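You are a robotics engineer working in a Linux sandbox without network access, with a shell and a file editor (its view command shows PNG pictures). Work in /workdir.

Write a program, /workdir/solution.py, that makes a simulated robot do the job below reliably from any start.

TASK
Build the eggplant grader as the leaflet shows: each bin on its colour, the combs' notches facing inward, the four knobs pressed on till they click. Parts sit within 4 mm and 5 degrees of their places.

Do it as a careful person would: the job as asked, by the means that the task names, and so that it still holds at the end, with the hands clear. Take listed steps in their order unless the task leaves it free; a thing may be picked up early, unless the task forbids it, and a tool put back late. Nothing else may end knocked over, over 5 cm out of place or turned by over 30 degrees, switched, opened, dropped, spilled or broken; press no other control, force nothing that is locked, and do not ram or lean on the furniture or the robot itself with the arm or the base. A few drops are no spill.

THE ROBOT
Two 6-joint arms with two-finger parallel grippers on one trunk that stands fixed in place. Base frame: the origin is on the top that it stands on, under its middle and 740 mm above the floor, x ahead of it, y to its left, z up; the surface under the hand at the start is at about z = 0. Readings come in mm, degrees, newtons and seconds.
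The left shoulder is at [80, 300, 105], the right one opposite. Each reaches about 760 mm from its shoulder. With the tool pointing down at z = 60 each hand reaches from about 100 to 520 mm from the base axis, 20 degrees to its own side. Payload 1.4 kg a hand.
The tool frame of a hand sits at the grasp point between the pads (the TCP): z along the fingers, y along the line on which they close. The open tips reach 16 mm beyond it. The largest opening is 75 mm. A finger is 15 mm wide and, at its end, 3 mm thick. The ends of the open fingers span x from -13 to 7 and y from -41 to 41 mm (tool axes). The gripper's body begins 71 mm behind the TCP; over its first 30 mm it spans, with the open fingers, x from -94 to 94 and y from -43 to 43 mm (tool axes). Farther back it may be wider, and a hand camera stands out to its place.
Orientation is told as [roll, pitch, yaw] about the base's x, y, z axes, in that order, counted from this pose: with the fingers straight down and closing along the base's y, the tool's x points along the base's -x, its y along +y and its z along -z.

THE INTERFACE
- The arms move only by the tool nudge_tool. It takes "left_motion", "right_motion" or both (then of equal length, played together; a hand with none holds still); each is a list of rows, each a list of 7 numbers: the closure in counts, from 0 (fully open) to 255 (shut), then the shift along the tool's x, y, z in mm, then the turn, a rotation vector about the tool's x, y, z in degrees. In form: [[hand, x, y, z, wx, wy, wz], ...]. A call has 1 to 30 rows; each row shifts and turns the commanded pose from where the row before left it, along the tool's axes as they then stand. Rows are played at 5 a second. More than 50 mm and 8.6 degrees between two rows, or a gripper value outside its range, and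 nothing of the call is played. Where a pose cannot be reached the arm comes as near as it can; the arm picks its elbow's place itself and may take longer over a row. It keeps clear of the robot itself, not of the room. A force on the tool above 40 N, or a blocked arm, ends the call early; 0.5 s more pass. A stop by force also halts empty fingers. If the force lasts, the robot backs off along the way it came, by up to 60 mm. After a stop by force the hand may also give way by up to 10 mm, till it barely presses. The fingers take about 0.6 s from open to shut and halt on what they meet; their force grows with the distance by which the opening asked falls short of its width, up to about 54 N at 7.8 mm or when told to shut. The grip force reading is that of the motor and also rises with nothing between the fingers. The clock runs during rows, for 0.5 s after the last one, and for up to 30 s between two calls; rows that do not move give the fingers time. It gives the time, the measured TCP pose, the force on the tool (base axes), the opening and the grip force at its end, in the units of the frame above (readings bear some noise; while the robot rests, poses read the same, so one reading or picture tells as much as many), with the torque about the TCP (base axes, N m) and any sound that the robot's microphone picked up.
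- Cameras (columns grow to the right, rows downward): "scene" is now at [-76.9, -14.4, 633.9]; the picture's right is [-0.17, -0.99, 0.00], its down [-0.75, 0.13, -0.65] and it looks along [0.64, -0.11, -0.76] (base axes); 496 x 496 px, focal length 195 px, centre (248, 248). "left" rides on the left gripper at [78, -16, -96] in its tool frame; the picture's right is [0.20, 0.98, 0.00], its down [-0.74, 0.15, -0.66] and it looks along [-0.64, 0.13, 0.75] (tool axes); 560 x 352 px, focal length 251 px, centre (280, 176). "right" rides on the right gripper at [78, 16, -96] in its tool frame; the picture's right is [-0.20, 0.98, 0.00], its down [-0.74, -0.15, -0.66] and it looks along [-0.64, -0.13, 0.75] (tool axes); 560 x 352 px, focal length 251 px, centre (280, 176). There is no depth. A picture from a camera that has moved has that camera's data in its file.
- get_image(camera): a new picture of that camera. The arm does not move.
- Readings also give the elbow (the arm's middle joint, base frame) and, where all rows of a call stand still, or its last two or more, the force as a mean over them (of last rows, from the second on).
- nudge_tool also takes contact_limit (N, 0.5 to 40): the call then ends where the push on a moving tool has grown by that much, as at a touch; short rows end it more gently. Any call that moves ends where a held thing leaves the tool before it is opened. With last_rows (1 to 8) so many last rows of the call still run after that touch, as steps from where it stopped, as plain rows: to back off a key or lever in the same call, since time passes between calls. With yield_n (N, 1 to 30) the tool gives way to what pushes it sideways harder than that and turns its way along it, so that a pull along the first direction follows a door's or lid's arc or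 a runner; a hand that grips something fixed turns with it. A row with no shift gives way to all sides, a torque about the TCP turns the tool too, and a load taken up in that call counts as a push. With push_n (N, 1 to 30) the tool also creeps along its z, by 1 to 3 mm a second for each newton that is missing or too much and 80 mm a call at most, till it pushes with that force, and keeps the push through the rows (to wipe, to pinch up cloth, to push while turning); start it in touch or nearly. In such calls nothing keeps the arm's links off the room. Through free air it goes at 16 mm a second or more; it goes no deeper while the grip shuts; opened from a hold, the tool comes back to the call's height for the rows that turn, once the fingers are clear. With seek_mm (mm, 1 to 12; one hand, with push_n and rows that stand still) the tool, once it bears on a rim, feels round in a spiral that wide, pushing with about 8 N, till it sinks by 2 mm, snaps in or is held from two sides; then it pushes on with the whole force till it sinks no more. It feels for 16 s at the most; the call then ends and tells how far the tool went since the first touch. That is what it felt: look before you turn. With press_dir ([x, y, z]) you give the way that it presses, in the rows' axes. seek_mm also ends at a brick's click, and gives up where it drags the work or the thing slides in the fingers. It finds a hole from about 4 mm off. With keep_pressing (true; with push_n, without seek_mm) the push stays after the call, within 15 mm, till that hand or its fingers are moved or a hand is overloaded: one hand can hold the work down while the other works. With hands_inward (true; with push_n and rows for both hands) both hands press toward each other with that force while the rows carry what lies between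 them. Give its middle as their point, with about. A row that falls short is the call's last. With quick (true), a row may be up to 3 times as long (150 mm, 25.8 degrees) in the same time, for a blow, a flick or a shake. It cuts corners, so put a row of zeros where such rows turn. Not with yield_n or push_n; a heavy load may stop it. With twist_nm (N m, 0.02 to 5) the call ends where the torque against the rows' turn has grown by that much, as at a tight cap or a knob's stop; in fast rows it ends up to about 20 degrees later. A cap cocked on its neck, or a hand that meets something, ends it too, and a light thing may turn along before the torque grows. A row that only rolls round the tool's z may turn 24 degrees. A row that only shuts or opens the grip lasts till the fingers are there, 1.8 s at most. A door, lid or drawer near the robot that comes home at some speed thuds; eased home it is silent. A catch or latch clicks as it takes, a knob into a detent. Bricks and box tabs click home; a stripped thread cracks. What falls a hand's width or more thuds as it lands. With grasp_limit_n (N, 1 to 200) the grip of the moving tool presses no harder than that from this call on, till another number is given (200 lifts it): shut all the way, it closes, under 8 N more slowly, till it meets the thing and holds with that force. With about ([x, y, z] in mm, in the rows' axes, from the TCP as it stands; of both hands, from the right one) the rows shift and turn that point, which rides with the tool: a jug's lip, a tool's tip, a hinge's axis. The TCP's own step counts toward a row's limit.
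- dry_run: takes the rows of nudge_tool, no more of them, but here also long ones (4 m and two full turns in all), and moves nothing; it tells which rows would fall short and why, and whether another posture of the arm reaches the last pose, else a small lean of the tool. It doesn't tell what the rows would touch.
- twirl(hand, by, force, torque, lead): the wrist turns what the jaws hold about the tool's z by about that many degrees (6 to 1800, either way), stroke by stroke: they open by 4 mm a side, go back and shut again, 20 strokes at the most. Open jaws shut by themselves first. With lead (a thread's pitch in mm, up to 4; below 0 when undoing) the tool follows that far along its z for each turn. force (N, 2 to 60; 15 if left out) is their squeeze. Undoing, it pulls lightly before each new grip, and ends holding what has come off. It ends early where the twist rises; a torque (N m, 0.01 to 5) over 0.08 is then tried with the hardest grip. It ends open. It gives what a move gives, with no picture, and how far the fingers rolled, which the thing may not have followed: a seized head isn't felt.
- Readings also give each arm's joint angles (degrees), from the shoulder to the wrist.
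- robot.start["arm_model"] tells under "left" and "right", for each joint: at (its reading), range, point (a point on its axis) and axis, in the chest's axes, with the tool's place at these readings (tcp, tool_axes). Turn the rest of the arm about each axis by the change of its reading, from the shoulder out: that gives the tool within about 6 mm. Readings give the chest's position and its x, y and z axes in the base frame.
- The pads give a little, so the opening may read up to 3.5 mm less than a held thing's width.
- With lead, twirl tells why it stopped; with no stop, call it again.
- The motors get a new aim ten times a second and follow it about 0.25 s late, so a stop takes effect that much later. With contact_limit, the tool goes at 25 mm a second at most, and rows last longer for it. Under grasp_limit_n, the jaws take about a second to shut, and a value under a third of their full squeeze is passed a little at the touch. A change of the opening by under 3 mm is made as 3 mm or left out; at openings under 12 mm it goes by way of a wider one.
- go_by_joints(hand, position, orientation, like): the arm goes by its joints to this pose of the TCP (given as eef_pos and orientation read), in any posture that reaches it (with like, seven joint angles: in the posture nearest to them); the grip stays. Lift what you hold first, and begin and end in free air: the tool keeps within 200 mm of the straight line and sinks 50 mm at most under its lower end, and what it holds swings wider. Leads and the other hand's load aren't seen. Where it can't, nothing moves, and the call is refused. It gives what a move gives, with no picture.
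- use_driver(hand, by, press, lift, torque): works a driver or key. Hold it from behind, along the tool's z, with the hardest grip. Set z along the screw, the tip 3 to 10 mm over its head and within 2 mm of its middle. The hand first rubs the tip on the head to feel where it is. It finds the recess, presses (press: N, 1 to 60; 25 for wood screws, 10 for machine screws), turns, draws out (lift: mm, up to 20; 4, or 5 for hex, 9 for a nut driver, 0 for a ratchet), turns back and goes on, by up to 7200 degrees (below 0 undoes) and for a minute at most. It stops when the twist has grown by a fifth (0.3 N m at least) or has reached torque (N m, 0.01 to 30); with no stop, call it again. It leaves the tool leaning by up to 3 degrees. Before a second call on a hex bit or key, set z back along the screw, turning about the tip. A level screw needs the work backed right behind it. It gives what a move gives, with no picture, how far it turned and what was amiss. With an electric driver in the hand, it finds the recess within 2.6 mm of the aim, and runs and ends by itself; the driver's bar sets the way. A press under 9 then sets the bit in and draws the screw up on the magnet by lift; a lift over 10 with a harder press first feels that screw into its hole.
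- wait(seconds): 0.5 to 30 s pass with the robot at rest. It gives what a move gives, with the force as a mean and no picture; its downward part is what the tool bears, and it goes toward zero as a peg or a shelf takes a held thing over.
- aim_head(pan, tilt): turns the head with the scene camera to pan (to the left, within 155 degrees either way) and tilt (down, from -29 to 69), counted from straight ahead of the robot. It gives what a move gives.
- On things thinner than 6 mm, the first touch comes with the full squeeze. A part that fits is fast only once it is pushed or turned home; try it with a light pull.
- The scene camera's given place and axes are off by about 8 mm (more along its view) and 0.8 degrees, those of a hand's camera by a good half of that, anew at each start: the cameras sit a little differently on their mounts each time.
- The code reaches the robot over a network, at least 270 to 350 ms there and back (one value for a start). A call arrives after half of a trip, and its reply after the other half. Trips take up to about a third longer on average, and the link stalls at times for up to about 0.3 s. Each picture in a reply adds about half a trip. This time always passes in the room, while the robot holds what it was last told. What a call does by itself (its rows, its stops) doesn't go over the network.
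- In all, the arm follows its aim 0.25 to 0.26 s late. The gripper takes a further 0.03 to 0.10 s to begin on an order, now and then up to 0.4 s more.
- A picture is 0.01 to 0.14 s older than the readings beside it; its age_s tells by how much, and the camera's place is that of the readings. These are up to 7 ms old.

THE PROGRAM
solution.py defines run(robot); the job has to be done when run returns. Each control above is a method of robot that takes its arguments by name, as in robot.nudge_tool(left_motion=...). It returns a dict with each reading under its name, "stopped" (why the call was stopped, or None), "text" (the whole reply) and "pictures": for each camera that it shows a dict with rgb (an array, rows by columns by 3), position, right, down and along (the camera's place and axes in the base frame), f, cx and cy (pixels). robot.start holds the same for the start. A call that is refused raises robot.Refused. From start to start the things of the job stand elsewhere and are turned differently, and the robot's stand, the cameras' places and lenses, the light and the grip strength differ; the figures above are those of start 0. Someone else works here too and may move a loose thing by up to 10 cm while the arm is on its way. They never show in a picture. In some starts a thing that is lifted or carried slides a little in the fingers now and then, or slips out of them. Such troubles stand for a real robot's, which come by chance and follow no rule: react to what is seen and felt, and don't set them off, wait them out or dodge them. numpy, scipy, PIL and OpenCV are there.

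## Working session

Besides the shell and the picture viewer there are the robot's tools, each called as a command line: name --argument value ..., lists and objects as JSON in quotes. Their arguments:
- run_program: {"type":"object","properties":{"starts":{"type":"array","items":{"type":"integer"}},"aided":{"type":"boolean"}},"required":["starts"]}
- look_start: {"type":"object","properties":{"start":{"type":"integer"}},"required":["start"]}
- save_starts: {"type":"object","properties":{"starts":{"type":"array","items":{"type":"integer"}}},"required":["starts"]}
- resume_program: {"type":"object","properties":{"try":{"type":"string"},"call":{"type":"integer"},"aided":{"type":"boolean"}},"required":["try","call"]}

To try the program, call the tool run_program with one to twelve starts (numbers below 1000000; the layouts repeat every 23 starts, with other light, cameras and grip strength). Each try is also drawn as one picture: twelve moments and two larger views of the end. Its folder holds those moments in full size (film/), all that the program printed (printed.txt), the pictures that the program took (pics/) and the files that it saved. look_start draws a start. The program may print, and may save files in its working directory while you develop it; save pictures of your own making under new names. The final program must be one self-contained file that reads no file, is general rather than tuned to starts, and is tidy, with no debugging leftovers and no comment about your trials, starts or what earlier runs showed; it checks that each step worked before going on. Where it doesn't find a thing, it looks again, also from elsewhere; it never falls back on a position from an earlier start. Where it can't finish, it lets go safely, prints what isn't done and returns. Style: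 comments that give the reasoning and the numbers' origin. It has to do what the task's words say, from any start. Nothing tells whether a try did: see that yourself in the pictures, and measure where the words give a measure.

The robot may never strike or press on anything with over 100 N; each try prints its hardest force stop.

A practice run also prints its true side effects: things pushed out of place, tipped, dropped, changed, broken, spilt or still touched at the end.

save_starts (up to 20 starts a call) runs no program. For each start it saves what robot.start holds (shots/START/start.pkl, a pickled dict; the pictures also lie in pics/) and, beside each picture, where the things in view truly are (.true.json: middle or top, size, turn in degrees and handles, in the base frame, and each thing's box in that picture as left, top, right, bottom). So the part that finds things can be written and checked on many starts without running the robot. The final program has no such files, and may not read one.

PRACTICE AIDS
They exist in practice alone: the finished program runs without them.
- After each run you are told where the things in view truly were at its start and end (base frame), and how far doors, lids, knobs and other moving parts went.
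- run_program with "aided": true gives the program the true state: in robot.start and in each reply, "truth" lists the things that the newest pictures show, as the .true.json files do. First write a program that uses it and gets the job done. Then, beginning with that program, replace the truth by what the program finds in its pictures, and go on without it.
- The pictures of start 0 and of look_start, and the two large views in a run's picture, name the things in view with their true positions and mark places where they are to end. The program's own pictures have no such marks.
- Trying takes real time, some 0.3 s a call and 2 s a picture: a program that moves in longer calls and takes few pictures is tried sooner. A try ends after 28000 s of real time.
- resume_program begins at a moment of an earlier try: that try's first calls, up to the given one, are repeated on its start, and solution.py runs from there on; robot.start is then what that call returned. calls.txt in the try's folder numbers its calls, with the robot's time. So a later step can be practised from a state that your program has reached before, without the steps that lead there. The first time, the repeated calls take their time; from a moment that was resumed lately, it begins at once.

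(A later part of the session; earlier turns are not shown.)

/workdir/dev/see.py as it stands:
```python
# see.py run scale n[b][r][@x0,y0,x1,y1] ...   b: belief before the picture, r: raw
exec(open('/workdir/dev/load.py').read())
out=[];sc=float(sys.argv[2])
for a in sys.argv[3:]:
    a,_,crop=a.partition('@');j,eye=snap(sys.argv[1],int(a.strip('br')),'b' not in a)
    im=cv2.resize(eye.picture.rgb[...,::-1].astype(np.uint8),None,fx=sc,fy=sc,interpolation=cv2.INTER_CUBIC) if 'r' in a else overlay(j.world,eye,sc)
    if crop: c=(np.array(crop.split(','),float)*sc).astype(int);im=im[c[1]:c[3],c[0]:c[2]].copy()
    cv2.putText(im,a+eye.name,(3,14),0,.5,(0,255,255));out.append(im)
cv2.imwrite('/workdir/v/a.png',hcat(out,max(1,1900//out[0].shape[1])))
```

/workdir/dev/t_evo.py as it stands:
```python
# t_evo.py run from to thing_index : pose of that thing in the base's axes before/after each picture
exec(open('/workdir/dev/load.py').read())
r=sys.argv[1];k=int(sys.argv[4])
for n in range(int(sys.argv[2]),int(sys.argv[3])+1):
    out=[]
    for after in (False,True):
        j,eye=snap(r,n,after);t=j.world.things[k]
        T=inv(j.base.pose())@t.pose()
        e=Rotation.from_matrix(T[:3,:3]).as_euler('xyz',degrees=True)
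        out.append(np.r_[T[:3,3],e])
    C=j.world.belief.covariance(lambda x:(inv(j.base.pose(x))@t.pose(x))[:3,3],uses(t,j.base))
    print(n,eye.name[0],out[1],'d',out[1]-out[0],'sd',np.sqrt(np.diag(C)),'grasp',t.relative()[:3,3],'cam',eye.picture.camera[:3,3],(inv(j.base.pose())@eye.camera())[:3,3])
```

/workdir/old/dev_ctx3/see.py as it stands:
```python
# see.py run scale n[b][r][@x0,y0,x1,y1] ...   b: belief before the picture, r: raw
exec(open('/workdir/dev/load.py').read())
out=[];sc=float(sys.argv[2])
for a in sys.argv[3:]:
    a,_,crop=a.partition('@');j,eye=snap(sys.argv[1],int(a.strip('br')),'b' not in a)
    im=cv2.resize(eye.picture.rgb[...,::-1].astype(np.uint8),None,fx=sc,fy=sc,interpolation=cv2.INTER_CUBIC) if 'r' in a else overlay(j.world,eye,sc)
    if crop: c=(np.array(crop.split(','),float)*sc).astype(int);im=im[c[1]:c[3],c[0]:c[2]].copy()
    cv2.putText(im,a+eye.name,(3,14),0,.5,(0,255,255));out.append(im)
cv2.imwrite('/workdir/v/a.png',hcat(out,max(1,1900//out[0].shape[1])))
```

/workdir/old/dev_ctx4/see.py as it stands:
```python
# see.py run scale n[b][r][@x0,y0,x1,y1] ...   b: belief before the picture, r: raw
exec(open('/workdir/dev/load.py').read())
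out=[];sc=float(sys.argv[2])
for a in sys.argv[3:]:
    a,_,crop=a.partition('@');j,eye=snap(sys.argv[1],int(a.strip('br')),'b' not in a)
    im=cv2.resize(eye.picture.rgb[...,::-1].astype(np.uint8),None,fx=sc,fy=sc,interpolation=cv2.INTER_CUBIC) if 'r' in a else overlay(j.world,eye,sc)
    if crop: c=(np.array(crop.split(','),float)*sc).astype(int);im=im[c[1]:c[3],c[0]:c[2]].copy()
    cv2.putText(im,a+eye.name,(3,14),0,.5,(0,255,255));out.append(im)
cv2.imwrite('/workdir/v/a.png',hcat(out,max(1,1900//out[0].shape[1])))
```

```bash
cd /workdir && cat dev/load.py && cut -c1-220 runs/018_start0/log.txt | sed -n '/INSTALL green/,$p' | head -230
```

```text
import glob,pickle,json,sys,time
for f in sorted(glob.glob('/workdir/dev/p[0-9]*.py')): exec(compile(open(f).read(),f,'exec'))
OFFLINE=True;exec(open('/workdir/dev/debug.py').read())
np.set_printoptions(precision=2,suppress=True,linewidth=190)
class Fake:
    class Refused(Exception): pass
    def __init__(s,n): s.start=pickle.load(open(f'/workdir/shots/{n}/start.pkl','rb'))
def truth(n):
    out={}
    for c in ('scene','left','right'):
        for t in json.load(open(f'/workdir/shots/{n}/pics/000_{c}.true.json'))['things']: out[t['name'],tuple(t['centre'])]=t
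    return list(out.values())
def run_dir(r): return glob.glob('/workdir/runs/%03d_start%s'%(int(str(r).split('_')[0]),str(r).split('_')[1] if '_' in str(r) else '*'))[0] if not str(r).startswith('/') else r
_J={}
def snap(r,n,after=True):
    """job, eye as they were at picture n of run r"""
    d=run_dir(r);s=pickle.load(open(d+'/snap/%03d.pkl'%n,'rb'))
    if 'j' not in _J: _J['j']=Job(Fake(0))
    j=_J['j'];w=j.world
    f=d+'/snap/%03d_after.pkl'%n
    st=pickle.load(open(f,'rb')) if after and os.path.exists(f) else s['state']
    eye=w.head if s['eye']=='scene' else w.arms[HANDS.index(s['eye'])];eye.picture=Picture(s['pic']);set_state(w,st)
    return j,eye
[168 p28 156s] INSTALL green comb [287.8 176.6   8.1] -> [334.5  22.1  11.8]
[168 p28 156s]  move left cost 0.2 direct lean 15 grasp [ 0.   0.  84.2] lean 15
[168 p28 156s]   route right 1 [ 272.  -209.3  264.3]
[171 p28 160s]   route left 1 [258.4 177.8 134.6]
[173 p29 163s]          TRUE [91.  2. 32.] z[12.0, 52.0] tilt 0 | est-true [-0.3 -0.4  0. ] z 12.0 52.1
[173 p29 163s]   look left leaflet base yellowb greenco whiteco rod rod rod rod keeperb keeperb 
[174 p29 164s]     go left True err [ 0.  -0.4 -1.   0.   0.1 -0.4] F [ 0.2 -1.2  0.7] w 33.7
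[175 p30 165s]          TRUE [91.  2. 32.] z[12.0, 52.0] tilt 0 | est-true [-0.2 -0.4  0. ] z 12.0 52.1
[175 p30 165s]   look left leaflet base yellowb greenco whiteco rod rod rod rod keeperb keeperb 
[176 p30 166s]     go left True err [0.3 1.  0.4 0.  0.2 0. ] F [ 0.  -0.6  0.2] w 33.7
[177 p30 167s]     go left True err [ 0.2 -0.5 -1.3 -0.  -0.1  0.1] F [-0.3 -0.6 -0.2] w 33.7
[178 p30 168s]     go left True err [-0.9  0.6 -1.3  0.1  0.3  0. ] F [ 0.  -0.1 -0.2] w 33.7
[179 p30 168s]     go left True err [-0.3 -0.3  0.2  0.1  0.1 -0.1] F [ 0.1 -0.6 -0.7] w 33.7
[180 p30 170s]   held width 15.8 [-0.2  0.2  0.5  0.1 -0.  -0.1]
[181 p30 172s]     go left True err [-3.3  0.  -4.8  0.4  1.2  0. ] F [-0.5 -0.4 -3.7] w 15.8
[182 p31 173s]          TRUE [-293.  -51.  108.] z[41.0, 174.0] tilt 2 | est-true [-1.  -0.8 -0.3] z 42.6 172.9
[182 p31 173s]   look left leaflet base yellowb greenco whiteco rod rod rod rod keeperb keeperb 
[182 p31 174s]   route left 3 [320.1  26.6 155.9]
[184 p32 181s]          TRUE [-142.   -2.  128.] z[62.0, 195.0] tilt 2 | est-true [-0.9 -0.   1.1] z 63.0 195.2
[184 p32 181s]   look left leaflet base yellowb orangeb redbin bluebin combhol greenco whiteco rod rod rod rod keeperb knob knob 
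[185 p32 185s]   route right 1 [203.7 -97.3  74.2]
[187 p33 190s]          TRUE [-141.   -2.  128.] z[62.0, 195.0] tilt 2 | est-true [-1.8  0.9  0.9] z 62.7 195.0
[187 p33 190s]   look right leaflet base yellowb orangeb redbin bluebin combhol greenco whiteco 
[188 p33 193s]     go left True err [-1.7 -0.2 -5.6  1.1  1.   0.3] F [ 1.1 -0.6 -2.3] w 15.8
[189 p34 194s]          TRUE [-138.   -3.  102.] z[35.0, 169.0] tilt 2 | est-true [-0.7  0.1  0.5] z 34.7 170.2
[189 p34 194s]   look left leaflet base yellowb orangeb redbin combhol greenco whiteco rod rod rod rod keeperb knob knob 
[190 p35 196s]          TRUE [-138.   -3.  102.] z[35.0, 169.0] tilt 2 | est-true [-0.7  0.4  0.5] z 35.1 169.8
[190 p35 196s]   look right leaflet base yellowb orangeb redbin bluebin greenco whiteco 
[191 p35 198s]     go left True err [-0.8  1.4 -2.7  0.3  0.4 -0.1] F [ 2.  -1.2 -2.2] w 15.8
[192 p35 199s]     go left True err [-1.8  1.1 -1.1  0.3  0.5 -0.2] F [-0.8 -0.3 -3. ] w 15.8
[193 p35 200s]     go left True err [-0.4  0.1 -1.  -0.   0.1  0. ] F [-0.6  0.3 -3.3] w 15.8
[194 p36 201s]          TRUE [-137.   -3.  102.] z[33.0, 170.0] tilt 2 | est-true [-1.4  1.7 -0.1] z 33.2 170.6
[194 p36 201s]   look right leaflet base yellowb orangeb redbin bluebin greenco whiteco 
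[195 p36 203s]     go left True err [-0.  -0.7 -1.1 -0.1  0.2 -0.1] F [ 1.4 -0.3 -2. ] w 15.8
[196 p36 204s]     go left True err [-0.3  0.   0.1 -0.   0.1 -0. ] F [ 1.  -0.5 -2.6] w 15.8
[197 p37 205s]          TRUE [-138.   -3.  102.] z[33.0, 171.0] tilt 3 | est-true [-0.9  1.8  0.2] z 33.3 171.2
[197 p37 205s]   look right leaflet base yellowb orangeb redbin bluebin greenco whiteco 
[197 p37 205s]    hover 0 aim [ 0.   2.5 22. ] is [ 0.3  1.9 22.   0.4  1.8 30.4]
[198 p37 207s]     go left True err [ 0.1  0.8  2.2  0.  -0.   0.2] F [ 0.4 -0.5 -2.9] w 15.8
[199 p38 209s]          TRUE [-138.   -2.   97.] z[28.0, 167.0] tilt 3 | est-true [-1.4  1.2  0.2] z 28.0 166.5
[199 p38 209s]   look right leaflet base yellowb orangeb redbin bluebin greenco whiteco 
[199 p38 209s]    ENDS IN 1 [-0.3  2.6 16.7 -0.6  2.4 25.7]
[200 p38 212s]     go left True err [ 2.5  0.6  0.3 -0.1 -0.5  0.3] F [ 1.3 -0.8 -1.7] w 15.8
[201 p38 214s]     go left True err [ 2.5  0.3  2.4  0.  -0.6  0.2] F [ 0.2 -0.6 -1.4] w 15.8
[202 p39 215s]          TRUE [-139.   -5.   89.] z[18.0, 159.0] tilt 3 | est-true [-0.6  0.8  0.1] z 18.8 159.4
[202 p39 215s]   look right leaflet base yellowb orangeb redbin bluebin greenco whiteco 
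[202 p39 215s]    ENDS IN 1 [ 0.  -0.2  7.6 -1.3 -0.5 18.6]
[203 p39 218s]     go left True err [ 2.6 -0.3  0.8  0.1 -0.7  0.1] F [-0.7  2.8 -3.4] w 15.8
[204 p39 221s]     go left True err [ 2.9  0.5  1.8  0.1 -0.9  0.2] F [ 0.  -0.6 -2.4] w 15.8
[205 p40 222s]          TRUE [-138.   -5.   88.] z[17.0, 158.0] tilt 4 | est-true [-1.   0.7 -0. ] z 17.5 158.4
[205 p40 222s]   look right leaflet base yellowb orangeb redbin bluebin greenco whiteco 
[205 p40 222s]    ENDS IN 1 [ 0.1 -0.2  6.4 -0.2 -0.5 17.6]
[206 p40 225s]     go left True err [ 2.8  0.8 -0.2  0.1 -0.8  0.2] F [ 0.2 -0.1 -1.9] w 15.8
[207 p40 228s]     go left True err [ 2.7  0.8  1.5 -0.  -0.9  0.4] F [ 0.5  0.6 -2. ] w 15.8
[208 p41 229s]          TRUE [-139.   -5.   88.] z[17.0, 158.0] tilt 4 | est-true [-0.6  0.6 -0. ] z 17.5 158.5
[208 p41 229s]   look right leaflet base yellowb orangeb redbin bluebin greenco whiteco 
[208 p41 229s]    ENDS IN 1 [ 0.1 -0.2  6.4 -1.1 -0.5 17.6]
[209 p41 232s]     go left True err [ 2.4  0.5 -1.2  0.2 -0.7  0.2] F [ 0.4  1.2 -3.5] w 15.8
[210 p41 234s]     go left True err [ 2.7  0.4  1.8  0.1 -0.9  0.2] F [ 1.5 -1.  -0.9] w 15.8
[211 p42 235s]          TRUE [-139.   -5.   88.] z[17.0, 158.0] tilt 4 | est-true [-0.3  0.5  0.2] z 17.8 158.5
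[211 p42 235s]   look right leaflet base yellowb orangeb redbin bluebin greenco whiteco 
[211 p42 235s]    ENDS IN 1 [ 0.  -0.3  6.7 -0.3 -0.6 17.7]
[212 p42 238s]     go left True err [ 1.9  0.2  1.8  0.1 -0.6  0.1] F [-1.4  2.2 -3.9] w 15.8
[213 p42 241s]     go left True err [ 2.5  0.7  0.2  0.  -0.7  0.3] F [ 1.  -1.4 -2.3] w 15.8
[214 p43 243s]          TRUE [-139.   -5.   86.] z[16.0, 156.0] tilt 3 | est-true [-0.3  0.8  0.3] z 16.1 156.5
[214 p43 243s]   look right leaflet base yellowb orangeb redbin bluebin greenco whiteco 
[214 p43 243s]    ENDS IN 2 [ 0.  -0.2  5.  -0.3 -0.5 15.7]
[215 p43 247s]     go left True err [ 0.4  1.2  1.2  0.1 -0.3  0.3] F [-2.   0.9 -3.3] w 15.8
[216 p43 248s]     go left True err [-0.2  1.1 -0.3  0.2 -0.2 -0. ] F [-0.8  0.4 -2.6] w 15.8
[217 p43 249s]     go left True err [ 0.   0.6  0.9  0.1 -0.3  0. ] F [ 0.5 -0.5 -1.2] w 15.8
[219 p43 252s]     go left True err [ 2.6 -1.9  7.2 -1.  -1.  -0.1] F [-0.6 -0.3 -0.5] w 23.8
[220 p44 254s]          TRUE [-138.   -1.   76.] z[12.0, 141.0] tilt 0 | est-true [-3.   0.8  0.5] z 11.5 141.4
[220 p44 254s]   look left leaflet base yellowb orangeb redbin bluebin combhol greenco whiteco rod rod rod rod keeperb knob knob 
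[221 p45 256s]          TRUE [-138.   -1.   76.] z[12.0, 141.0] tilt 0 | est-true [-2.4  1.7 -0.2] z 11.0 140.6
[221 p45 256s]   look right leaflet base yellowb orangeb redbin bluebin greenco whiteco 
[222 p45 257s]     go left True err [ 0.7 -0.9  4.7 -0.6 -0.5 -0.1] F [-1.2  1.5 -0.6] w 23.8
[222 p45 257s]  SITS green comb True [-1.4  0.6 -0.4 -1.3  0.6 -0.1]
[222 p45 257s] INSTALL white comb [296.1 124.4   8.2] -> [ 338.4 -255.3   11.9]
[222 p45 257s]  move right cost 0.6 direct lean 30 grasp [ 0.  10.  59.6] lean 30
[222 p45 257s]   route left 1 [259.7 184.7 264.3]
[225 p45 261s]   route right 2 [261.8 123.4 110.5]
[227 p46 265s]          TRUE [-138.   -1.   76.] z[12.0, 141.0] tilt 0 | est-true [-1.9  1.6 -0.1] z 11.6 140.2
[227 p46 265s]   look right base combhol greenco whiteco rod rod rod rod keeperb keeperb 
[228 p46 266s]     go right True err [ 0.8 -0.5 -0.9 -0.1 -0.   0.1] F [-0.8  0.3  0.6] w 34.1
[229 p47 267s]          TRUE [-138.   -1.   76.] z[12.0, 141.0] tilt 0 | est-true [-1.8  1.6 -0.1] z 11.7 140.1
[229 p47 267s]   look right base combhol greenco whiteco rod rod rod rod keeperb keeperb 
[230 p47 268s]     go right True err [ 0.  -0.7  0.3  0.2 -0.1 -0.1] F [-0.3  0.1  0.2] w 34.1
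[231 p47 269s]     go right True err [-0.1 -0.7  0.3 -0.  -0.1 -0.2] F [-0.2  1.5  0. ] w 34.1
[232 p47 270s]   held width 15.6 [-0.7  0.8 -1.3 -0.3 -0.3 -0.2]
[233 p47 273s]     go right True err [-1.9 -3.9 -7.9 -1.2  1.   0. ] F [-1.1 -2.3 -3.7] w 15.6
[234 p48 275s]          TRUE [-234.  -41.   91.] z[37.0, 146.0] tilt 1 | est-true [-1.   2.5  0.1] z 37.1 145.1
[234 p48 275s]   look right base combhol greenco whiteco rod rod rod rod keeperb keeperb 
[234 p48 275s]   route right 2 [ 323.3 -249.4  130.8]
[236 p49 282s]          TRUE [141.  -6. 116.] z[61.0, 171.0] tilt 2 | est-true [-0.1 -1.3  0.3] z 61.1 171.4
[236 p49 282s]   look right leaflet base yellowb orangeb redbin bluebin whiteco rod knob 
[237 p49 285s]   route left 1 [ 227.4 -172.4   91.3]
[239 p50 292s]          TRUE [141.  -6. 116.] z[60.0, 171.0] tilt 2 | est-true [ 0.1 -1.3  0.4] z 61.3 171.4
[239 p50 292s]   look left leaflet base yellowb orangeb redbin bluebin whiteco rod knob 
[240 p50 296s]     go right True err [-3.4 -0.1 -2.5 -0.6  1.   0.2] F [ 0.6  0.2 -1.4] w 15.6
[241 p51 297s]          TRUE [140.  -3.  93.] z[38.0, 147.0] tilt 2 | est-true [-0.4 -1.2  0.3] z 38.5 148.2
[241 p51 297s]   look right leaflet base orangeb redbin bluebin whiteco rod 
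[242 p52 299s]          TRUE [140.  -3.  93.] z[38.0, 147.0] tilt 2 | est-true [-0.4 -0.4  0.1] z 38.4 147.8
[242 p52 299s]   look left leaflet base yellowb orangeb redbin bluebin whiteco rod 
[243 p52 302s]     go right True err [-1.  -0.8 -0.5  0.1  0.5 -0.4] F [-0.1  0.9 -1.6] w 15.6
[244 p52 303s]     go right True err [-0.9  0.1 -0.6 -0.1  0.2  0.2] F [ 1.  -0.1 -1.4] w 15.6
[245 p52 304s]     go right True err [-0.6 -0.7 -0.7  0.   0.2 -0.1] F [-0.3  0.2 -1.8] w 15.6
[246 p52 306s]     go right True err [-0.7 -0.2 -0.3 -0.2  0.2  0. ] F [-0.9 -0.2 -2.7] w 15.6
[247 p52 307s]     go right True err [ 0.3  0.  -0.3  0.2  0.  -0. ] F [ 0.4  0.  -1.4] w 15.6
[248 p53 308s]          TRUE [138.   0.  90.] z[33.0, 146.0] tilt 3 | est-true [ 1.2  0.5 -0.5] z 32.8 146.1
[248 p53 308s]   look left leaflet base yellowb orangeb redbin bluebin whiteco rod 
[248 p53 308s]    hover 0 aim [ 0.   2.5 22. ] is [-0.1  3.1 21.5 -0.2  2.9 29.9]
[249 p53 312s]     go right True err [ 0.8  0.2  1.8  0.1 -0.   0.2] F [ 0.2 -0.4 -1.3] w 15.6
[250 p54 313s]          TRUE [139.   0.  85.] z[28.0, 142.0] tilt 3 | est-true [ 0.3  0.1 -0.3] z 27.5 142.0
[250 p54 313s]   look left leaflet base yellowb orangeb redbin bluebin whiteco rod 
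[250 p54 313s]    ENDS IN 1 [ 0.2  3.  16.3  0.3  2.8 25.8]
[251 p54 317s]     go right True err [ 2.9  0.2  3.4  0.  -0.7  0.2] F [ 1.2  0.7 -1.7] w 15.6
[252 p54 320s]     go right True err [ 3.9 -0.5  1.7 -0.1 -0.6  0.1] F [ 0.2 -0.7 -0.8] w 15.6
[253 p55 322s]          TRUE [140.  -2.  76.] z[18.0, 133.0] tilt 3 | est-true [-0.2 -0.8 -0. ] z 17.9 134.0
[253 p55 322s]   look left leaflet base yellowb orangeb redbin bluebin whiteco rod 
[253 p55 322s]    ENDS IN 1 [ 1.1  0.5  6.9  1.1  0.2 17.7]
[254 p55 325s]     go right True err [ 3.2 -0.8  1.1 -0.3 -0.7 -0.2] F [ 0.9  0.1 -2.9] w 15.6
[255 p55 328s]     go right True err [ 3.8 -0.5  0.6 -0.2 -0.4  0.1] F [ 0.1 -0.7 -0.9] w 15.6
[256 p56 329s]          TRUE [140.  -2.  75.] z[17.0, 132.0] tilt 3 | est-true [ 0.  -0.7  0.1] z 17.3 132.9
[256 p56 329s]   look left leaflet base yellowb orangeb redbin bluebin whiteco rod 
[256 p56 329s]    ENDS IN 2 [ 1.2  0.5  6.2  1.2  0.2 16.6]
[257 p56 334s]     go right True err [ 0.9 -1.2  1.2 -0.2 -0.1  0.1] F [-2.8 -0.2 -1.3] w 15.6
[258 p56 336s]     go right True err [ 0.1 -0.4 -0.6 -0.2  0.   0.2] F [-0.7  0.1 -2.7] w 15.6
[259 p56 337s]     go right True err [ 1.  -0.7  1.1 -0.2 -0.1  0.1] F [-2.7 -1.   1. ] w 15.6
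[261 p56 340s]     go right True err [ 4.4  0.1  5.8  0.2 -1.3 -0.1] F [-0.5  0.2 -0.5] w 23.8
[262 p57 342s]          TRUE [139.   1.  64.] z[12.0, 116.0] tilt 0 | est-true [0.5 1.4 0.1] z 9.2 119.1
[262 p57 342s]   look right leaflet base yellowb orangeb redbin bluebin whiteco rod rod knob 
[263 p58 344s]          TRUE [139.   1.  64.] z[12.0, 116.0] tilt 0 | est-true [ 0.7 -0.1  0.6] z 11.2 118.1
[263 p58 344s]   look left leaflet base yellowb orangeb redbin bluebin whiteco rod 
[264 p58 345s]     go right True err [ 0.8 -0.6  1.1  0.  -0.3  0. ] F [ 0.2 -0.9 -0.6] w 23.8
[264 p58 345s]  SITS white comb True [ 0.5  1.3 -0.4  0.6  1.3  1.1]
[264 p58 347s] INSTALL rod [516.4 206.   18.2] -> [ 275.4 -116.    97.4]
[264 p58 347s]  move left cost 0.5 direct lean 18 grasp [0. 0. 0.] lean 22
[264 p58 347s]   route right 1 [ 285.5 -251.4  264.3]
[267 p58 351s]   route left 2 [490.7 224.4  64.9]
[270 p59 357s]          TRUE [139.   1.  64.] z[12.0, 116.0] tilt 0 | est-true [ 0.6 -0.1  0.2] z 11.5 116.9
[270 p59 357s]   look left leaflet base combhol greenco rod rod rod rod 
[271 p59 358s]     go left True err [ 0.7 -0.3  2.1  0.1 -0.3  0. ] F [0.1 0.6 0.6] w 21.8
[272 p60 359s]          TRUE [139.   1.  64.] z[12.0, 116.0] tilt 0 | est-true [ 0.6 -0.1  0.2] z 11.5 116.9
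[272 p60 359s]   look left base combhol rod rod rod rod 
[272 p60 360s]  move left cost 0.5 direct lean 18 grasp [0. 0. 0.] lean 22
[272 p60 360s]   route left 1 [487.8 209.5  65.7]
[274 p61 363s]   found rod rest left 0.75 [559.6 206.7   0. ] -3
[274 p61 363s]          TRUE [139.   1.  64.] z[12.0, 116.0] tilt 0 | est-true [ 0.6 -0.1  0.2] z 11.5 116.9
[274 p61 363s]   look left leaflet base combhol greenco rodrest rod rod rod rod 
[274 p61 364s]  move left cost 0.5 direct lean 15 grasp [0. 0. 0.] lean 22
[274 p61 364s]   route left 1 [487.9 231.   63.8]
[276 p62 367s]          TRUE [139.   1.  64.] z[12.0, 116.0] tilt 0 | est-true [ 0.6 -0.1  0.2] z 11.5 116.9
[276 p62 367s]   look left base combhol rod rod rod rod keeperb 
[277 p62 368s]     go left True err [ 0.1  0.3  0.7  0.  -0.3  0. ] F [0.8 0.  1. ] w 21.8
[278 p63 370s]          TRUE [139.   1.  64.] z[12.0, 116.0] tilt 0 | est-true [ 0.6 -0.1  0.2] z 11.5 116.9
[278 p63 370s]   look left base combhol rod rod rod rod 
[279 p63 371s]     go left True err [-0.5  0.5 -0.9  0.3  0.   0.1] F [ 0.7 -0.3  0.6] w 21.8
[280 p63 371s]     go left True err [-0.9 -0.6 -0.8 -0.2  0.2 -0.1] F [1.  0.4 1.6] w 21.8
[281 p63 372s]     go left True err [ 0.2  0.4  0.5 -0.2 -0.   0.1] F [ 0.4 -0.5 -0.6] w 21.8
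[282 p63 373s]   held width 8.8 [-0.2 -0.4  1.3 -0.1 -0.1 -0.1]
[283 p63 375s]     go left True err [-2.8  0.1 -4.1  0.1  0.5 -0. ] F [-0.3  0.8 -1.2] w 8.8
[284 p64 377s]          TRUE [-352.  179.   54.] z[48.0, 60.0] tilt 90 | est-true [19.6  3.  -2.6] z 41.1 61.7
[284 p64 377s]   look left base combhol rod rod rod rod 
[284 p64 377s]   route left 2 [ 252.9 -112.9  133.2]
[286 p65 384s]          TRUE [-21. -67. 129.] z[115.0, 143.0] tilt 94 | est-true [22.  -1.8 -3. ] z 106.6 145.3
[286 p65 384s]   look left leaflet base orangeb redbin bluebin whiteco rod knob knob 
[287 p65 386s]   route right 1 [ 271.8 -308.3  140.3]
[289 p66 392s]          TRUE [-20. -68. 129.] z[115.0, 143.0] tilt 94 | est-true [19.4 -1.4 -2. ] z 112.0 142.0
[289 p66 392s]   look right leaflet base yellowb orangeb redbin bluebin greenco whiteco keeperb keeperb knob 
[290 p66 394s]     go left True err [-0.   1.  -0.3  0.3  0.  -0.1] F [-0.7  0.4 -1.1] w 8.8
[291 p67 395s]          TRUE [-15. -63. 124.] z[112.0, 136.0] tilt 93 | est-true [20.  -1.1 -1.9] z 108.5 135.7
[291 p67 395s]   look left leaflet base orangeb redbin bluebin whiteco rod knob knob 
[292 p68 396s]          TRUE [-15. -63. 124.] z[112.0, 136.0] tilt 93 | est-true [31.  -0.7 -6.9] z 102.2 132.0
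[292 p68 396s]   look right leaflet base yellowb orangeb redbin bluebin greenco whiteco rod keeperb keeperb knob knob 
[293 p68 399s]     go left True err [ 1.4  1.1 -1.2  0.4  0.1  0.2] F [ 0.5 -0.6  0.2] w 8.8
[294 p69 400s]   look right leaflet base yellowb orangeb redbin bluebin greenco whiteco rod keeperb keeperb knob knob 
[295 p69 403s]     go left True err [ 2.5  1.4 -1.3 -0.  -0.   0.1] F [-1.   0.2 -0.1] w 8.8
[296 p69 404s]     go left True err [ 0.2  1.6 -1.6  0.1  0.1  0. ] F [-0.1  1.3 -0.6] w 8.8
[297 p70 406s]   look right leaflet base yellowb orangeb redbin bluebin greenco whiteco rod keeperb keeperb knob knob 
[298 p70 408s]     go left True err [-0.8  0.1  1.   0.2 -0.1  0.1] F [ 0.9 -2.   1.1] w 8.8
[299 p71 410s]   look right leaflet base yellowb orangeb redbin bluebin greenco whiteco keeperb keeperb knob knob 
[300 p71 412s]     go left True err [ 0.8  0.7 -1.  -0.2  0.1  0.1] F [ 0.1 -1.7  0.1] w 8.8
[301 p72 413s]   look right leaflet base yellowb orangeb redbin bluebin greenco whiteco keeperb keeperb knob knob 
[302 p72 416s]     go left True err [-0.5 -0.1 -0.3  0.1 -0.1  0.1] F [ 0.2  1.  -1.7] w 8.8
[303 p73 418s]   look right leaflet base yellowb orangeb redbin bluebin greenco whiteco keeperb keeperb knob knob 
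[304 p73 421s]     go left True err [ 1.3  0.2  1.9 -0.4 -0.3  0. ] F [ 0.4 -1.4  0. ] w 8.8
[305 p74 422s]   look right leaflet base yellowb orangeb redbin bluebin greenco whiteco keeperb keeperb knob knob MISSED rod
[305 p74 422s]    hover 0 aim [ 0.   4.5 14.4] is [-1.4  4.3 15.8 -1.5  5.  26.8]
[306 p74 426s]     go left True err [ 1.4 -1.2  3.7 -0.3 -0.8 -0.2] F [-0.1  0.1  0.7] w 8.8
[307 p75 428s]   look right leaflet base yellowb orangeb redbin bluebin greenco whiteco keeperb keeperb knob knob MISSED rod
[307 p75 428s]    ENDS IN 0 [ 0.2 12.2 18.3 -4.5 12.2 18. ]
[308 p75 432s]     go left True err [-0.2 -1.8  4.5 -0.4 -0.9 -0.1] F [-0.3 -2.1  1.6] w 8.8
[309 p75 434s]     go left True err [ 0.6 -0.9  2.4 -0.5 -0.5 -0.1] F [-0.3 -0.1  1.3] w 9.0
[310 p75 436s]     go left True err [ 0.6 -0.9  1.7 -0.4 -0.1 -0.1] F [-0.7  0.8  0.6] w 9.0
[311 p76 437s]   look right leaflet base yellowb orangeb redbin bluebin greenco whiteco keeperb keeperb knob knob MISSED rod
[311 p76 437s]    hover 0 aim [ 0.   4.5 14.4] is [-1.1  5.6 15.7 -0.3  6.3 26.6]
[312 p76 442s]     go left True err [ 2.  -1.8  2.8 -0.4 -0.8  0. ] F [ 0.4 -1.2  2.3] w 9.0
[313 p77 444s]   look right leaflet base yellowb orangeb redbin bluebin greenco whiteco rod keeperb keeperb knob knob 
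[313 p77 444s]    ENDS IN 0 [-0.1  7.8 17.6 -5.6  6.6  6.5]
[314 p77 448s]     go left True err [ 1.3 -2.2  3.1 -0.5 -0.2 -0.3] F [-0.5 -1.9  1.2] w 9.0
[315 p77 450s]     go left True err [ 1.4 -0.1  0.9 -0.2 -0.4 -0.1] F [-0.1 -1.3  2.1] w 9.0
[316 p77 452s]     go left True err [ 0.5 -0.3 -0.1  0.2 -0.  -0.2] F [-0.8  0.8  0.1] w 9.0
[317 p78 454s]   look right leaflet base yellowb orangeb redbin bluebin greenco whiteco keeperb keeperb knob knob 
[317 p78 454s]    hover 0 aim [ 0.   4.2 14.4] is [-0.7  4.6 14.6  0.2  5.2 22.6]
[318 p78 457s]     go left True err [ 1.9 -0.3  4.9 -0.3 -0.6  0.1] F [-0.3 -1.5  2.8] w 9.0
[319 p79 459s]   look right leaflet base yellowb orangeb redbin bluebin greenco whiteco rod keeperb keeperb knob knob 
[319 p79 459s]    ENDS IN 0 [ 0.4  5.2 17.4 -5.3  4.3  8.6]
[320 p79 464s]     go left True err [ 0.7  0.4  3.5 -0.2 -0.4  0.1] F [ 0.3 -1.8  2.5] w 9.0
[321 p79 466s]     go left True err [ 0.7  0.   2.1 -0.3 -0.3  0.1] F [-0.5  0.3  3.2] w 9.0
[322 p79 468s]     go left True err [ 0.3 -0.1  1.1 -0.2 -0.1 -0.4] F [-1.3  0.1  1.6] w 9.0
[323 p80 470s]   look right leaflet base yellowb orangeb redbin bluebin greenco whiteco keeperb keeperb knob knob 
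[324 p80 475s]     go left True err [ 2.3 -3.   4.8 -1.3 -0.5 -0.2] F [ 0.9 -0.9  3.3] w 9.0
[325 p80 477s]     go left True err [ 1.5 -3.7  3.5 -1.  -0.6 -0.1] F [ 0.2 -0.1  4.4] w 9.0
[326 p80 480s]     go left True err [ 2.3 -3.2  3.  -1.  -0.5  0. ] F [ 0.3 -1.1  3.5] w 9.0
[327 p80 482s]     go left True err [ 1.7 -3.2  2.6 -0.8 -0.6 -0.1] F [ 0.4 -1.7  3.9] w 9.0
[328 p80 484s]     go left True err [ 1.6 -2.2  2.  -0.7 -0.6  0. ] F [ 1.1 -2.7  4.6] w 9.0
[329 p80 486s]     go left True err [ 0.4 -0.8  1.  -0.1 -0.2 -0.1] F [0.2 0.  3. ] w 9.0
[330 p81 488s]   look right leaflet base yellowb orangeb redbin bluebin greenco whiteco keeperb keeperb knob knob 
[331 p81 492s]     go left True err [ 0.3 -3.   1.7 -0.4 -0.6 -0.4] F [ 0.1 -2.1  4.4] w 9.0
[332 p81 494s]     go left True err [-0.2 -0.9  0.6 -0.1 -0.1 -0.1] F [-0.8 -1.3  3.4] w 9.0
[333 p82 496s]   look right leaflet base yellowb orangeb redbin bluebin greenco whiteco rod keeperb keeperb knob knob 
[334 p82 501s]     go left True err [ 0.1  1.4 -0.5  0.1  0.1  0.2] F [-0.1 -2.1  3. ] w 9.0
[335 p83 502s]   look right leaflet base yellowb orangeb redbin bluebin greenco whiteco rod keeperb keeperb knob knob 
[335 p83 502s]    hover 0 aim [-0.2  4.  14.4] is [ 0.1  2.3 14.5 -6.   1.6  7.4]
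[336 p83 507s]     go left True err [ 3.   1.2  0.   0.6 -0.2  0.6] F [ 1.1 -1.   3.8] w 9.0
[337 p84 509s]   look right leaflet base yellowb orangeb redbin bluebin greenco whiteco rod keeperb keeperb knob knob 
[337 p84 509s]    ENDS IN 0 [ -1.3   3.   13.3 -11.2   1.3  -1.3]
[338 p84 513s]     go left True err [ 2.   1.1 -2.2  0.4  0.1  0.4] F [ 1.  -1.1  3.4] w 9.0
[339 p84 515s]     go left True err [ 0.5  0.3 -1.8  0.4  0.2  0.1] F [ 1.2 -0.1  2.5] w 9.0
[340 p84 517s]     go left True err [-0.5  1.  -1.5  0.2  0.1 -0. ] F [ 0.7 -0.7  2.5] w 9.0
```

View /workdir/start0/pics/000_scene.png

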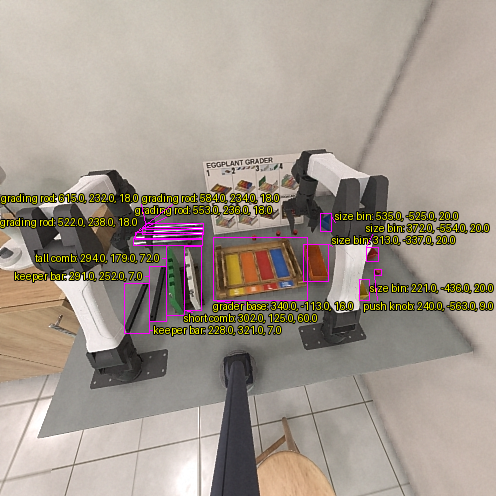

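```bash
cd /workdir && python3 dev/see.py 18 1.1 29 45 46 59 60 61 62 63 64 && python3 dev/t_evo.py 18 1 64 9 | cut -c1-140
```

```text
1 r [-348.7   228.37    0.73    0.03   -0.12   87.14] d [-0.08  0.21 -0.06 -0.01  0.   -0.04] sd [1.02 0.66 0.21] grasp [559.25 235.51  -0.0
2 r [-348.71  228.49    0.71    0.02   -0.12   87.13] d [-0.01  0.12 -0.02 -0.    0.   -0.02] sd [1.02 0.66 0.21] grasp [559.26 235.58  -0.0
3 r [-348.71  228.49    0.71    0.02   -0.13   87.13] d [-0. -0. -0. -0. -0.  0.] sd [1.02 0.65 0.21] grasp [559.26 235.65  -0.05] cam [ 222
4 r [-348.79  229.09    0.69    0.02   -0.13   87.07] d [-0.08  0.6  -0.02 -0.   -0.01 -0.06] sd [1.02 0.6  0.2 ] grasp [559.77 235.75  -0.0
5 r [-348.81  229.05    0.73    0.03   -0.14   87.08] d [-0.02 -0.04  0.05  0.01 -0.    0.02] sd [1.02 0.58 0.2 ] grasp [559.8  235.78  -0.0
6 r [-348.84  228.95    0.77    0.03   -0.14   87.11] d [-0.03 -0.1   0.04  0.   -0.    0.03] sd [1.01 0.57 0.19] grasp [559.76 235.81  -0.0
7 r [-348.99  228.65    0.79    0.03   -0.14   87.16] d [-0.16 -0.3   0.02  0.01 -0.    0.05] sd [1.03 0.64 0.19] grasp [559.79 235.88  -0.0
8 r [-349.08  228.94    0.83    0.04   -0.15   87.17] d [-0.09  0.29  0.04  0.01 -0.01  0.01] sd [1.03 0.63 0.18] grasp [559.86 235.97  -0.0
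9 r [-349.06  228.93    0.85    0.04   -0.16   87.16] d [ 0.02  0.01  0.02 -0.   -0.01 -0.02] sd [1.03 0.63 0.18] grasp [559.91 235.98  -0.0
10 r [-349.06  228.94    0.86    0.04   -0.16   87.15] d [ 0.    0.01  0.   -0.   -0.   -0.  ] sd [1.03 0.63 0.18] grasp [559.9  235.98  -0.
11 r [-349.06  228.93    0.86    0.04   -0.16   87.15] d [ 0. -0. -0. -0. -0. -0.] sd [1.03 0.63 0.18] grasp [559.89 235.98  -0.05] cam [ 45
12 r [-349.01  228.87    0.94    0.06   -0.16   87.18] d [ 0.05 -0.06  0.09  0.02 -0.01  0.02] sd [1.02 0.53 0.18] grasp [559.68 235.86  -0.
13 r [-349.14  228.66    0.99    0.07   -0.17   87.21] d [-0.13 -0.21  0.05  0.01 -0.    0.04] sd [1.02 0.51 0.17] grasp [559.69 235.8   -0.
14 r [-349.28  228.48    1.04    0.08   -0.18   87.24] d [-0.14 -0.18  0.05  0.01 -0.01  0.03] sd [1.02 0.5  0.17] grasp [559.74 235.79  -0.
15 r [-349.35  228.47    1.07    0.09   -0.18   87.25] d [-0.07 -0.02  0.03  0.01 -0.    0.01] sd [1.02 0.49 0.17] grasp [559.77 235.8   -0.
16 r [-349.39  228.4     1.11    0.1    -0.18   87.26] d [-0.04 -0.06  0.04  0.01 -0.    0.  ] sd [1.02 0.48 0.17] grasp [559.77 235.77  -0.
17 r [-349.44  228.32    1.11    0.1    -0.18   87.27] d [-0.05 -0.09  0.    0.   -0.    0.02] sd [1.05 0.55 0.16] grasp [559.78 235.77  -0.
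18 r [-349.26  228.22    1.15    0.11   -0.19   87.27] d [ 0.18 -0.1   0.03  0.01 -0.   -0.  ] sd [1.05 0.55 0.16] grasp [559.71 235.76  -0.
19 r [-349.56  228.14    1.09    0.11   -0.18   87.34] d [-0.28 -0.07 -0.05 -0.01  0.    0.07] sd [1.04 0.55 0.16] grasp [559.7  235.88  -0.
20 r [-349.58  228.16    1.08    0.11   -0.18   87.34] d [-0.02  0.02 -0.01 -0.    0.    0.  ] sd [1.04 0.55 0.16] grasp [559.73 235.88  -0.
21 r [-349.6   228.17    1.07    0.1    -0.18   87.34] d [-0.02  0.01 -0.01 -0.    0.    0.  ] sd [1.04 0.55 0.16] grasp [559.76 235.89  -0.
22 r [-349.62  228.33    1.08    0.11   -0.19   87.3 ] d [-0.03  0.17  0.01  0.   -0.01 -0.04] sd [1.03 0.51 0.16] grasp [559.83 235.9   -0.
23 r [-349.77  228.26    1.06    0.11   -0.19   87.31] d [-0.15 -0.08 -0.01  0.   -0.    0.01] sd [1.03 0.49 0.16] grasp [559.87 235.89  -0.
24 r [-349.87  228.2     1.05    0.11   -0.19   87.33] d [-0.1  -0.06 -0.01  0.   -0.    0.01] sd [1.03 0.48 0.16] grasp [559.92 235.9   -0.
25 r [-349.94  228.17    1.05    0.11   -0.19   87.33] d [-0.06 -0.03 -0.    0.   -0.    0.01] sd [1.03 0.48 0.16] grasp [559.94 235.9   -0.
26 r [-349.99  228.17    1.05    0.11   -0.19   87.34] d [-0.05 -0.   -0.   -0.   -0.    0.  ] sd [1.03 0.47 0.16] grasp [559.96 235.9   -0.
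27 r [-350.26  228.16    1.03    0.11   -0.19   87.35] d [-0.27 -0.01 -0.01  0.    0.    0.01] sd [1.05 0.57 0.16] grasp [559.98 235.9   -0.
28 r [-350.47  227.9     1.03    0.11   -0.19   87.37] d [-0.21 -0.26 -0.01 -0.   -0.    0.03] sd [1.06 0.59 0.16] grasp [560.01 235.92  -0.
29 l [-349.48  227.25    1.06    0.09   -0.2    87.29] d [ 0.98 -0.65  0.04 -0.01 -0.01 -0.09] sd [1.03 0.55 0.15] grasp [559.96 235.97   0.
30 l [-349.16  227.35    1.05    0.09   -0.21   87.2 ] d [ 0.33  0.1  -0.01 -0.01 -0.01 -0.09] sd [1.02 0.53 0.15] grasp [560.11 236.03   0.
31 l [-349.01  227.75    0.96    0.06   -0.22   87.04] d [ 0.15  0.4  -0.09 -0.02 -0.01 -0.15] sd [1.02 0.51 0.15] grasp [560.45 235.98   0.
32 l [-337.3   229.21    0.9     0.02   -0.21   86.43] d [11.71  1.46 -0.06 -0.04  0.   -0.61] sd [1.21 0.61 0.14] grasp [561.22 224.68  -0.
33 r [-337.22  229.37    0.92    0.02   -0.21   86.39] d [ 0.08  0.15  0.02  0.01  0.   -0.04] sd [1.21 0.6  0.14] grasp [561.02 224.73  -0.
34 l [-336.41  229.6     0.94    0.02   -0.21   86.37] d [ 0.81  0.24  0.02 -0.   -0.   -0.02] sd [1.16 0.56 0.14] grasp [561.41 223.48  -0.
35 r [-336.23  229.57    0.92    0.02   -0.21   86.36] d [ 0.18 -0.04 -0.01 -0.    0.   -0.01] sd [1.15 0.55 0.14] grasp [561.21 223.45  -0.
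36 r [-336.21  229.6     0.91    0.02   -0.2    86.35] d [ 0.02  0.04 -0.01 -0.    0.   -0.01] sd [1.15 0.55 0.14] grasp [561.15 223.51   0.
37 r [-336.18  229.64    0.9     0.02   -0.2    86.34] d [ 0.03  0.03 -0.02 -0.    0.   -0.01] sd [1.15 0.55 0.14] grasp [561.15 223.51   0.
38 r [-336.04  229.9     0.88    0.02   -0.2    86.29] d [ 0.14  0.26 -0.02 -0.    0.   -0.05] sd [1.17 0.6  0.14] grasp [561.12 223.55  -0.
39 r [-336.    229.94    0.87    0.02   -0.2    86.28] d [ 0.03  0.04 -0.01 -0.    0.   -0.01] sd [1.16 0.6  0.14] grasp [561.11 223.57  -0.
40 r [-336.13  229.77    0.86    0.02   -0.2    86.3 ] d [-0.12 -0.16 -0.01 -0.    0.    0.02] sd [1.16 0.59 0.14] grasp [561.1  223.59  -0.
41 r [-336.25  229.71    0.85    0.02   -0.19   86.32] d [-0.12 -0.06 -0.01 -0.    0.    0.02] sd [1.16 0.59 0.14] grasp [561.09 223.61  -0.
42 r [-336.28  229.56    0.83    0.02   -0.19   86.32] d [-0.03 -0.16 -0.01 -0.    0.    0.  ] sd [1.16 0.59 0.14] grasp [561.08 223.62  -0.
43 r [-336.14  229.68    0.82    0.01   -0.19   86.3 ] d [ 0.14  0.13 -0.01 -0.    0.   -0.02] sd [1.16 0.59 0.14] grasp [561.08 223.64  -0.
44 l [-334.64  230.88    0.85    0.02   -0.2    86.31] d [ 1.49  1.2   0.03  0.01 -0.01  0.  ] sd [1.1  0.67 0.13] grasp [561.24 222.19   0.
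45 r [-335.09  229.76    0.84    0.02   -0.19   86.44] d [-0.45 -1.12 -0.01 -0.    0.    0.13] sd [1.07 0.53 0.13] grasp [561.08 222.24   0.
46 r [-334.33  229.99    0.87    0.02   -0.19   86.35] d [ 0.65  0.3   0.06  0.01  0.   -0.09] sd [1.05 0.51 0.13] grasp [560.82 221.83   0.
47 r [-334.19  229.92    0.9     0.03   -0.19   86.34] d [ 0.13 -0.07  0.03  0.    0.   -0.01] sd [1.05 0.49 0.13] grasp [560.69 221.79   0.
48 r [-334.62  229.57    0.9     0.03   -0.19   86.62] d [-0.43 -0.35  0.    0.    0.    0.29] sd [1.41 0.76 0.13] grasp [560.71 221.64   0.
49 r [-334.49  229.65    0.89    0.03   -0.18   86.53] d [ 0.14  0.08 -0.01 -0.    0.   -0.09] sd [1.1  0.56 0.13] grasp [560.77 221.69   0.
50 l [-317.98  232.98    0.9     0.02   -0.18   88.57] d [16.51  3.33  0.01 -0.01 -0.    2.04] sd [1.23 2.68 0.13] grasp [564.45 205.29   0.
51 r [-318.13  233.77    0.89    0.02   -0.18   89.02] d [-0.15  0.79 -0.01 -0.    0.    0.44] sd [1.14 2.38 0.13] grasp [564.71 205.82   0.
52 l [-318.6   233.17    0.86    0.02   -0.18   89.22] d [-0.47 -0.6  -0.03 -0.    0.    0.21] sd [1.15 2.36 0.13] grasp [564.58 205.7    0.
53 l [-318.66  232.43    0.84    0.01   -0.18   89.5 ] d [-0.06 -0.74 -0.02 -0.    0.    0.28] sd [1.15 2.34 0.13] grasp [563.89 205.7    0.
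54 l [-318.55  232.17    0.82    0.01   -0.17   89.56] d [ 0.11 -0.25 -0.02 -0.    0.    0.06] sd [1.16 2.31 0.13] grasp [563.7  205.69   0.
55 l [-318.69  231.67    0.8     0.01   -0.17   89.71] d [-0.14 -0.5  -0.02 -0.    0.    0.15] sd [1.16 2.3  0.13] grasp [563.36 205.7    0.
56 l [-318.55  231.89    0.79    0.01   -0.17   89.64] d [ 0.14  0.22 -0.01 -0.    0.   -0.07] sd [1.17 2.3  0.13] grasp [563.48 205.7    0.
57 r [-317.78  231.43    0.78    0.01   -0.17   89.29] d [ 0.77 -0.46 -0.    0.    0.   -0.35] sd [1.15 2.16 0.13] grasp [562.51 205.19   0.
58 l [-317.69  230.48    0.76    0.01   -0.17   89.34] d [ 0.09 -0.95 -0.02 -0.    0.    0.05] sd [1.12 2.09 0.13] grasp [562.28 205.01   0.
59 l [-315.76  230.46    0.78    0.01   -0.17   87.93] d [ 2.04 -0.22  0.03  0.   -0.01 -1.36] sd [1.07 0.53 0.12] grasp [561.53 203.11   0.
60 l [-300.71  228.92    0.76    0.02   -0.17   86.74] d [15.06 -1.54 -0.02  0.    0.01 -1.19] sd [1.55 0.53 0.12] grasp [560.11 187.98   0.
61 l [-317.96  229.85    0.72   -0.     -0.17   85.97] d [-17.25   0.92  -0.04  -0.02  -0.    -0.77] sd [1.43 0.54 0.15] grasp [559.63 206.6
62 l [-317.27  230.37    0.71   -0.02   -0.16   85.95] d [ 0.69  0.52 -0.01 -0.01  0.01 -0.02] sd [1.39 0.52 0.15] grasp [561.02 204.59  -0.
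63 l [-312.66  229.96    0.71   -0.03   -0.16   85.79] d [ 4.61 -0.4   0.   -0.01  0.   -0.16] sd [1.5  0.52 0.15] grasp [560.57 199.96   0.
64 l [-302.19  229.31    0.72   -0.04   -0.16   85.97] d [10.46 -0.65  0.01 -0.01 -0.    0.18] sd [2.   0.52 0.15] grasp [559.82 189.7    0.
```

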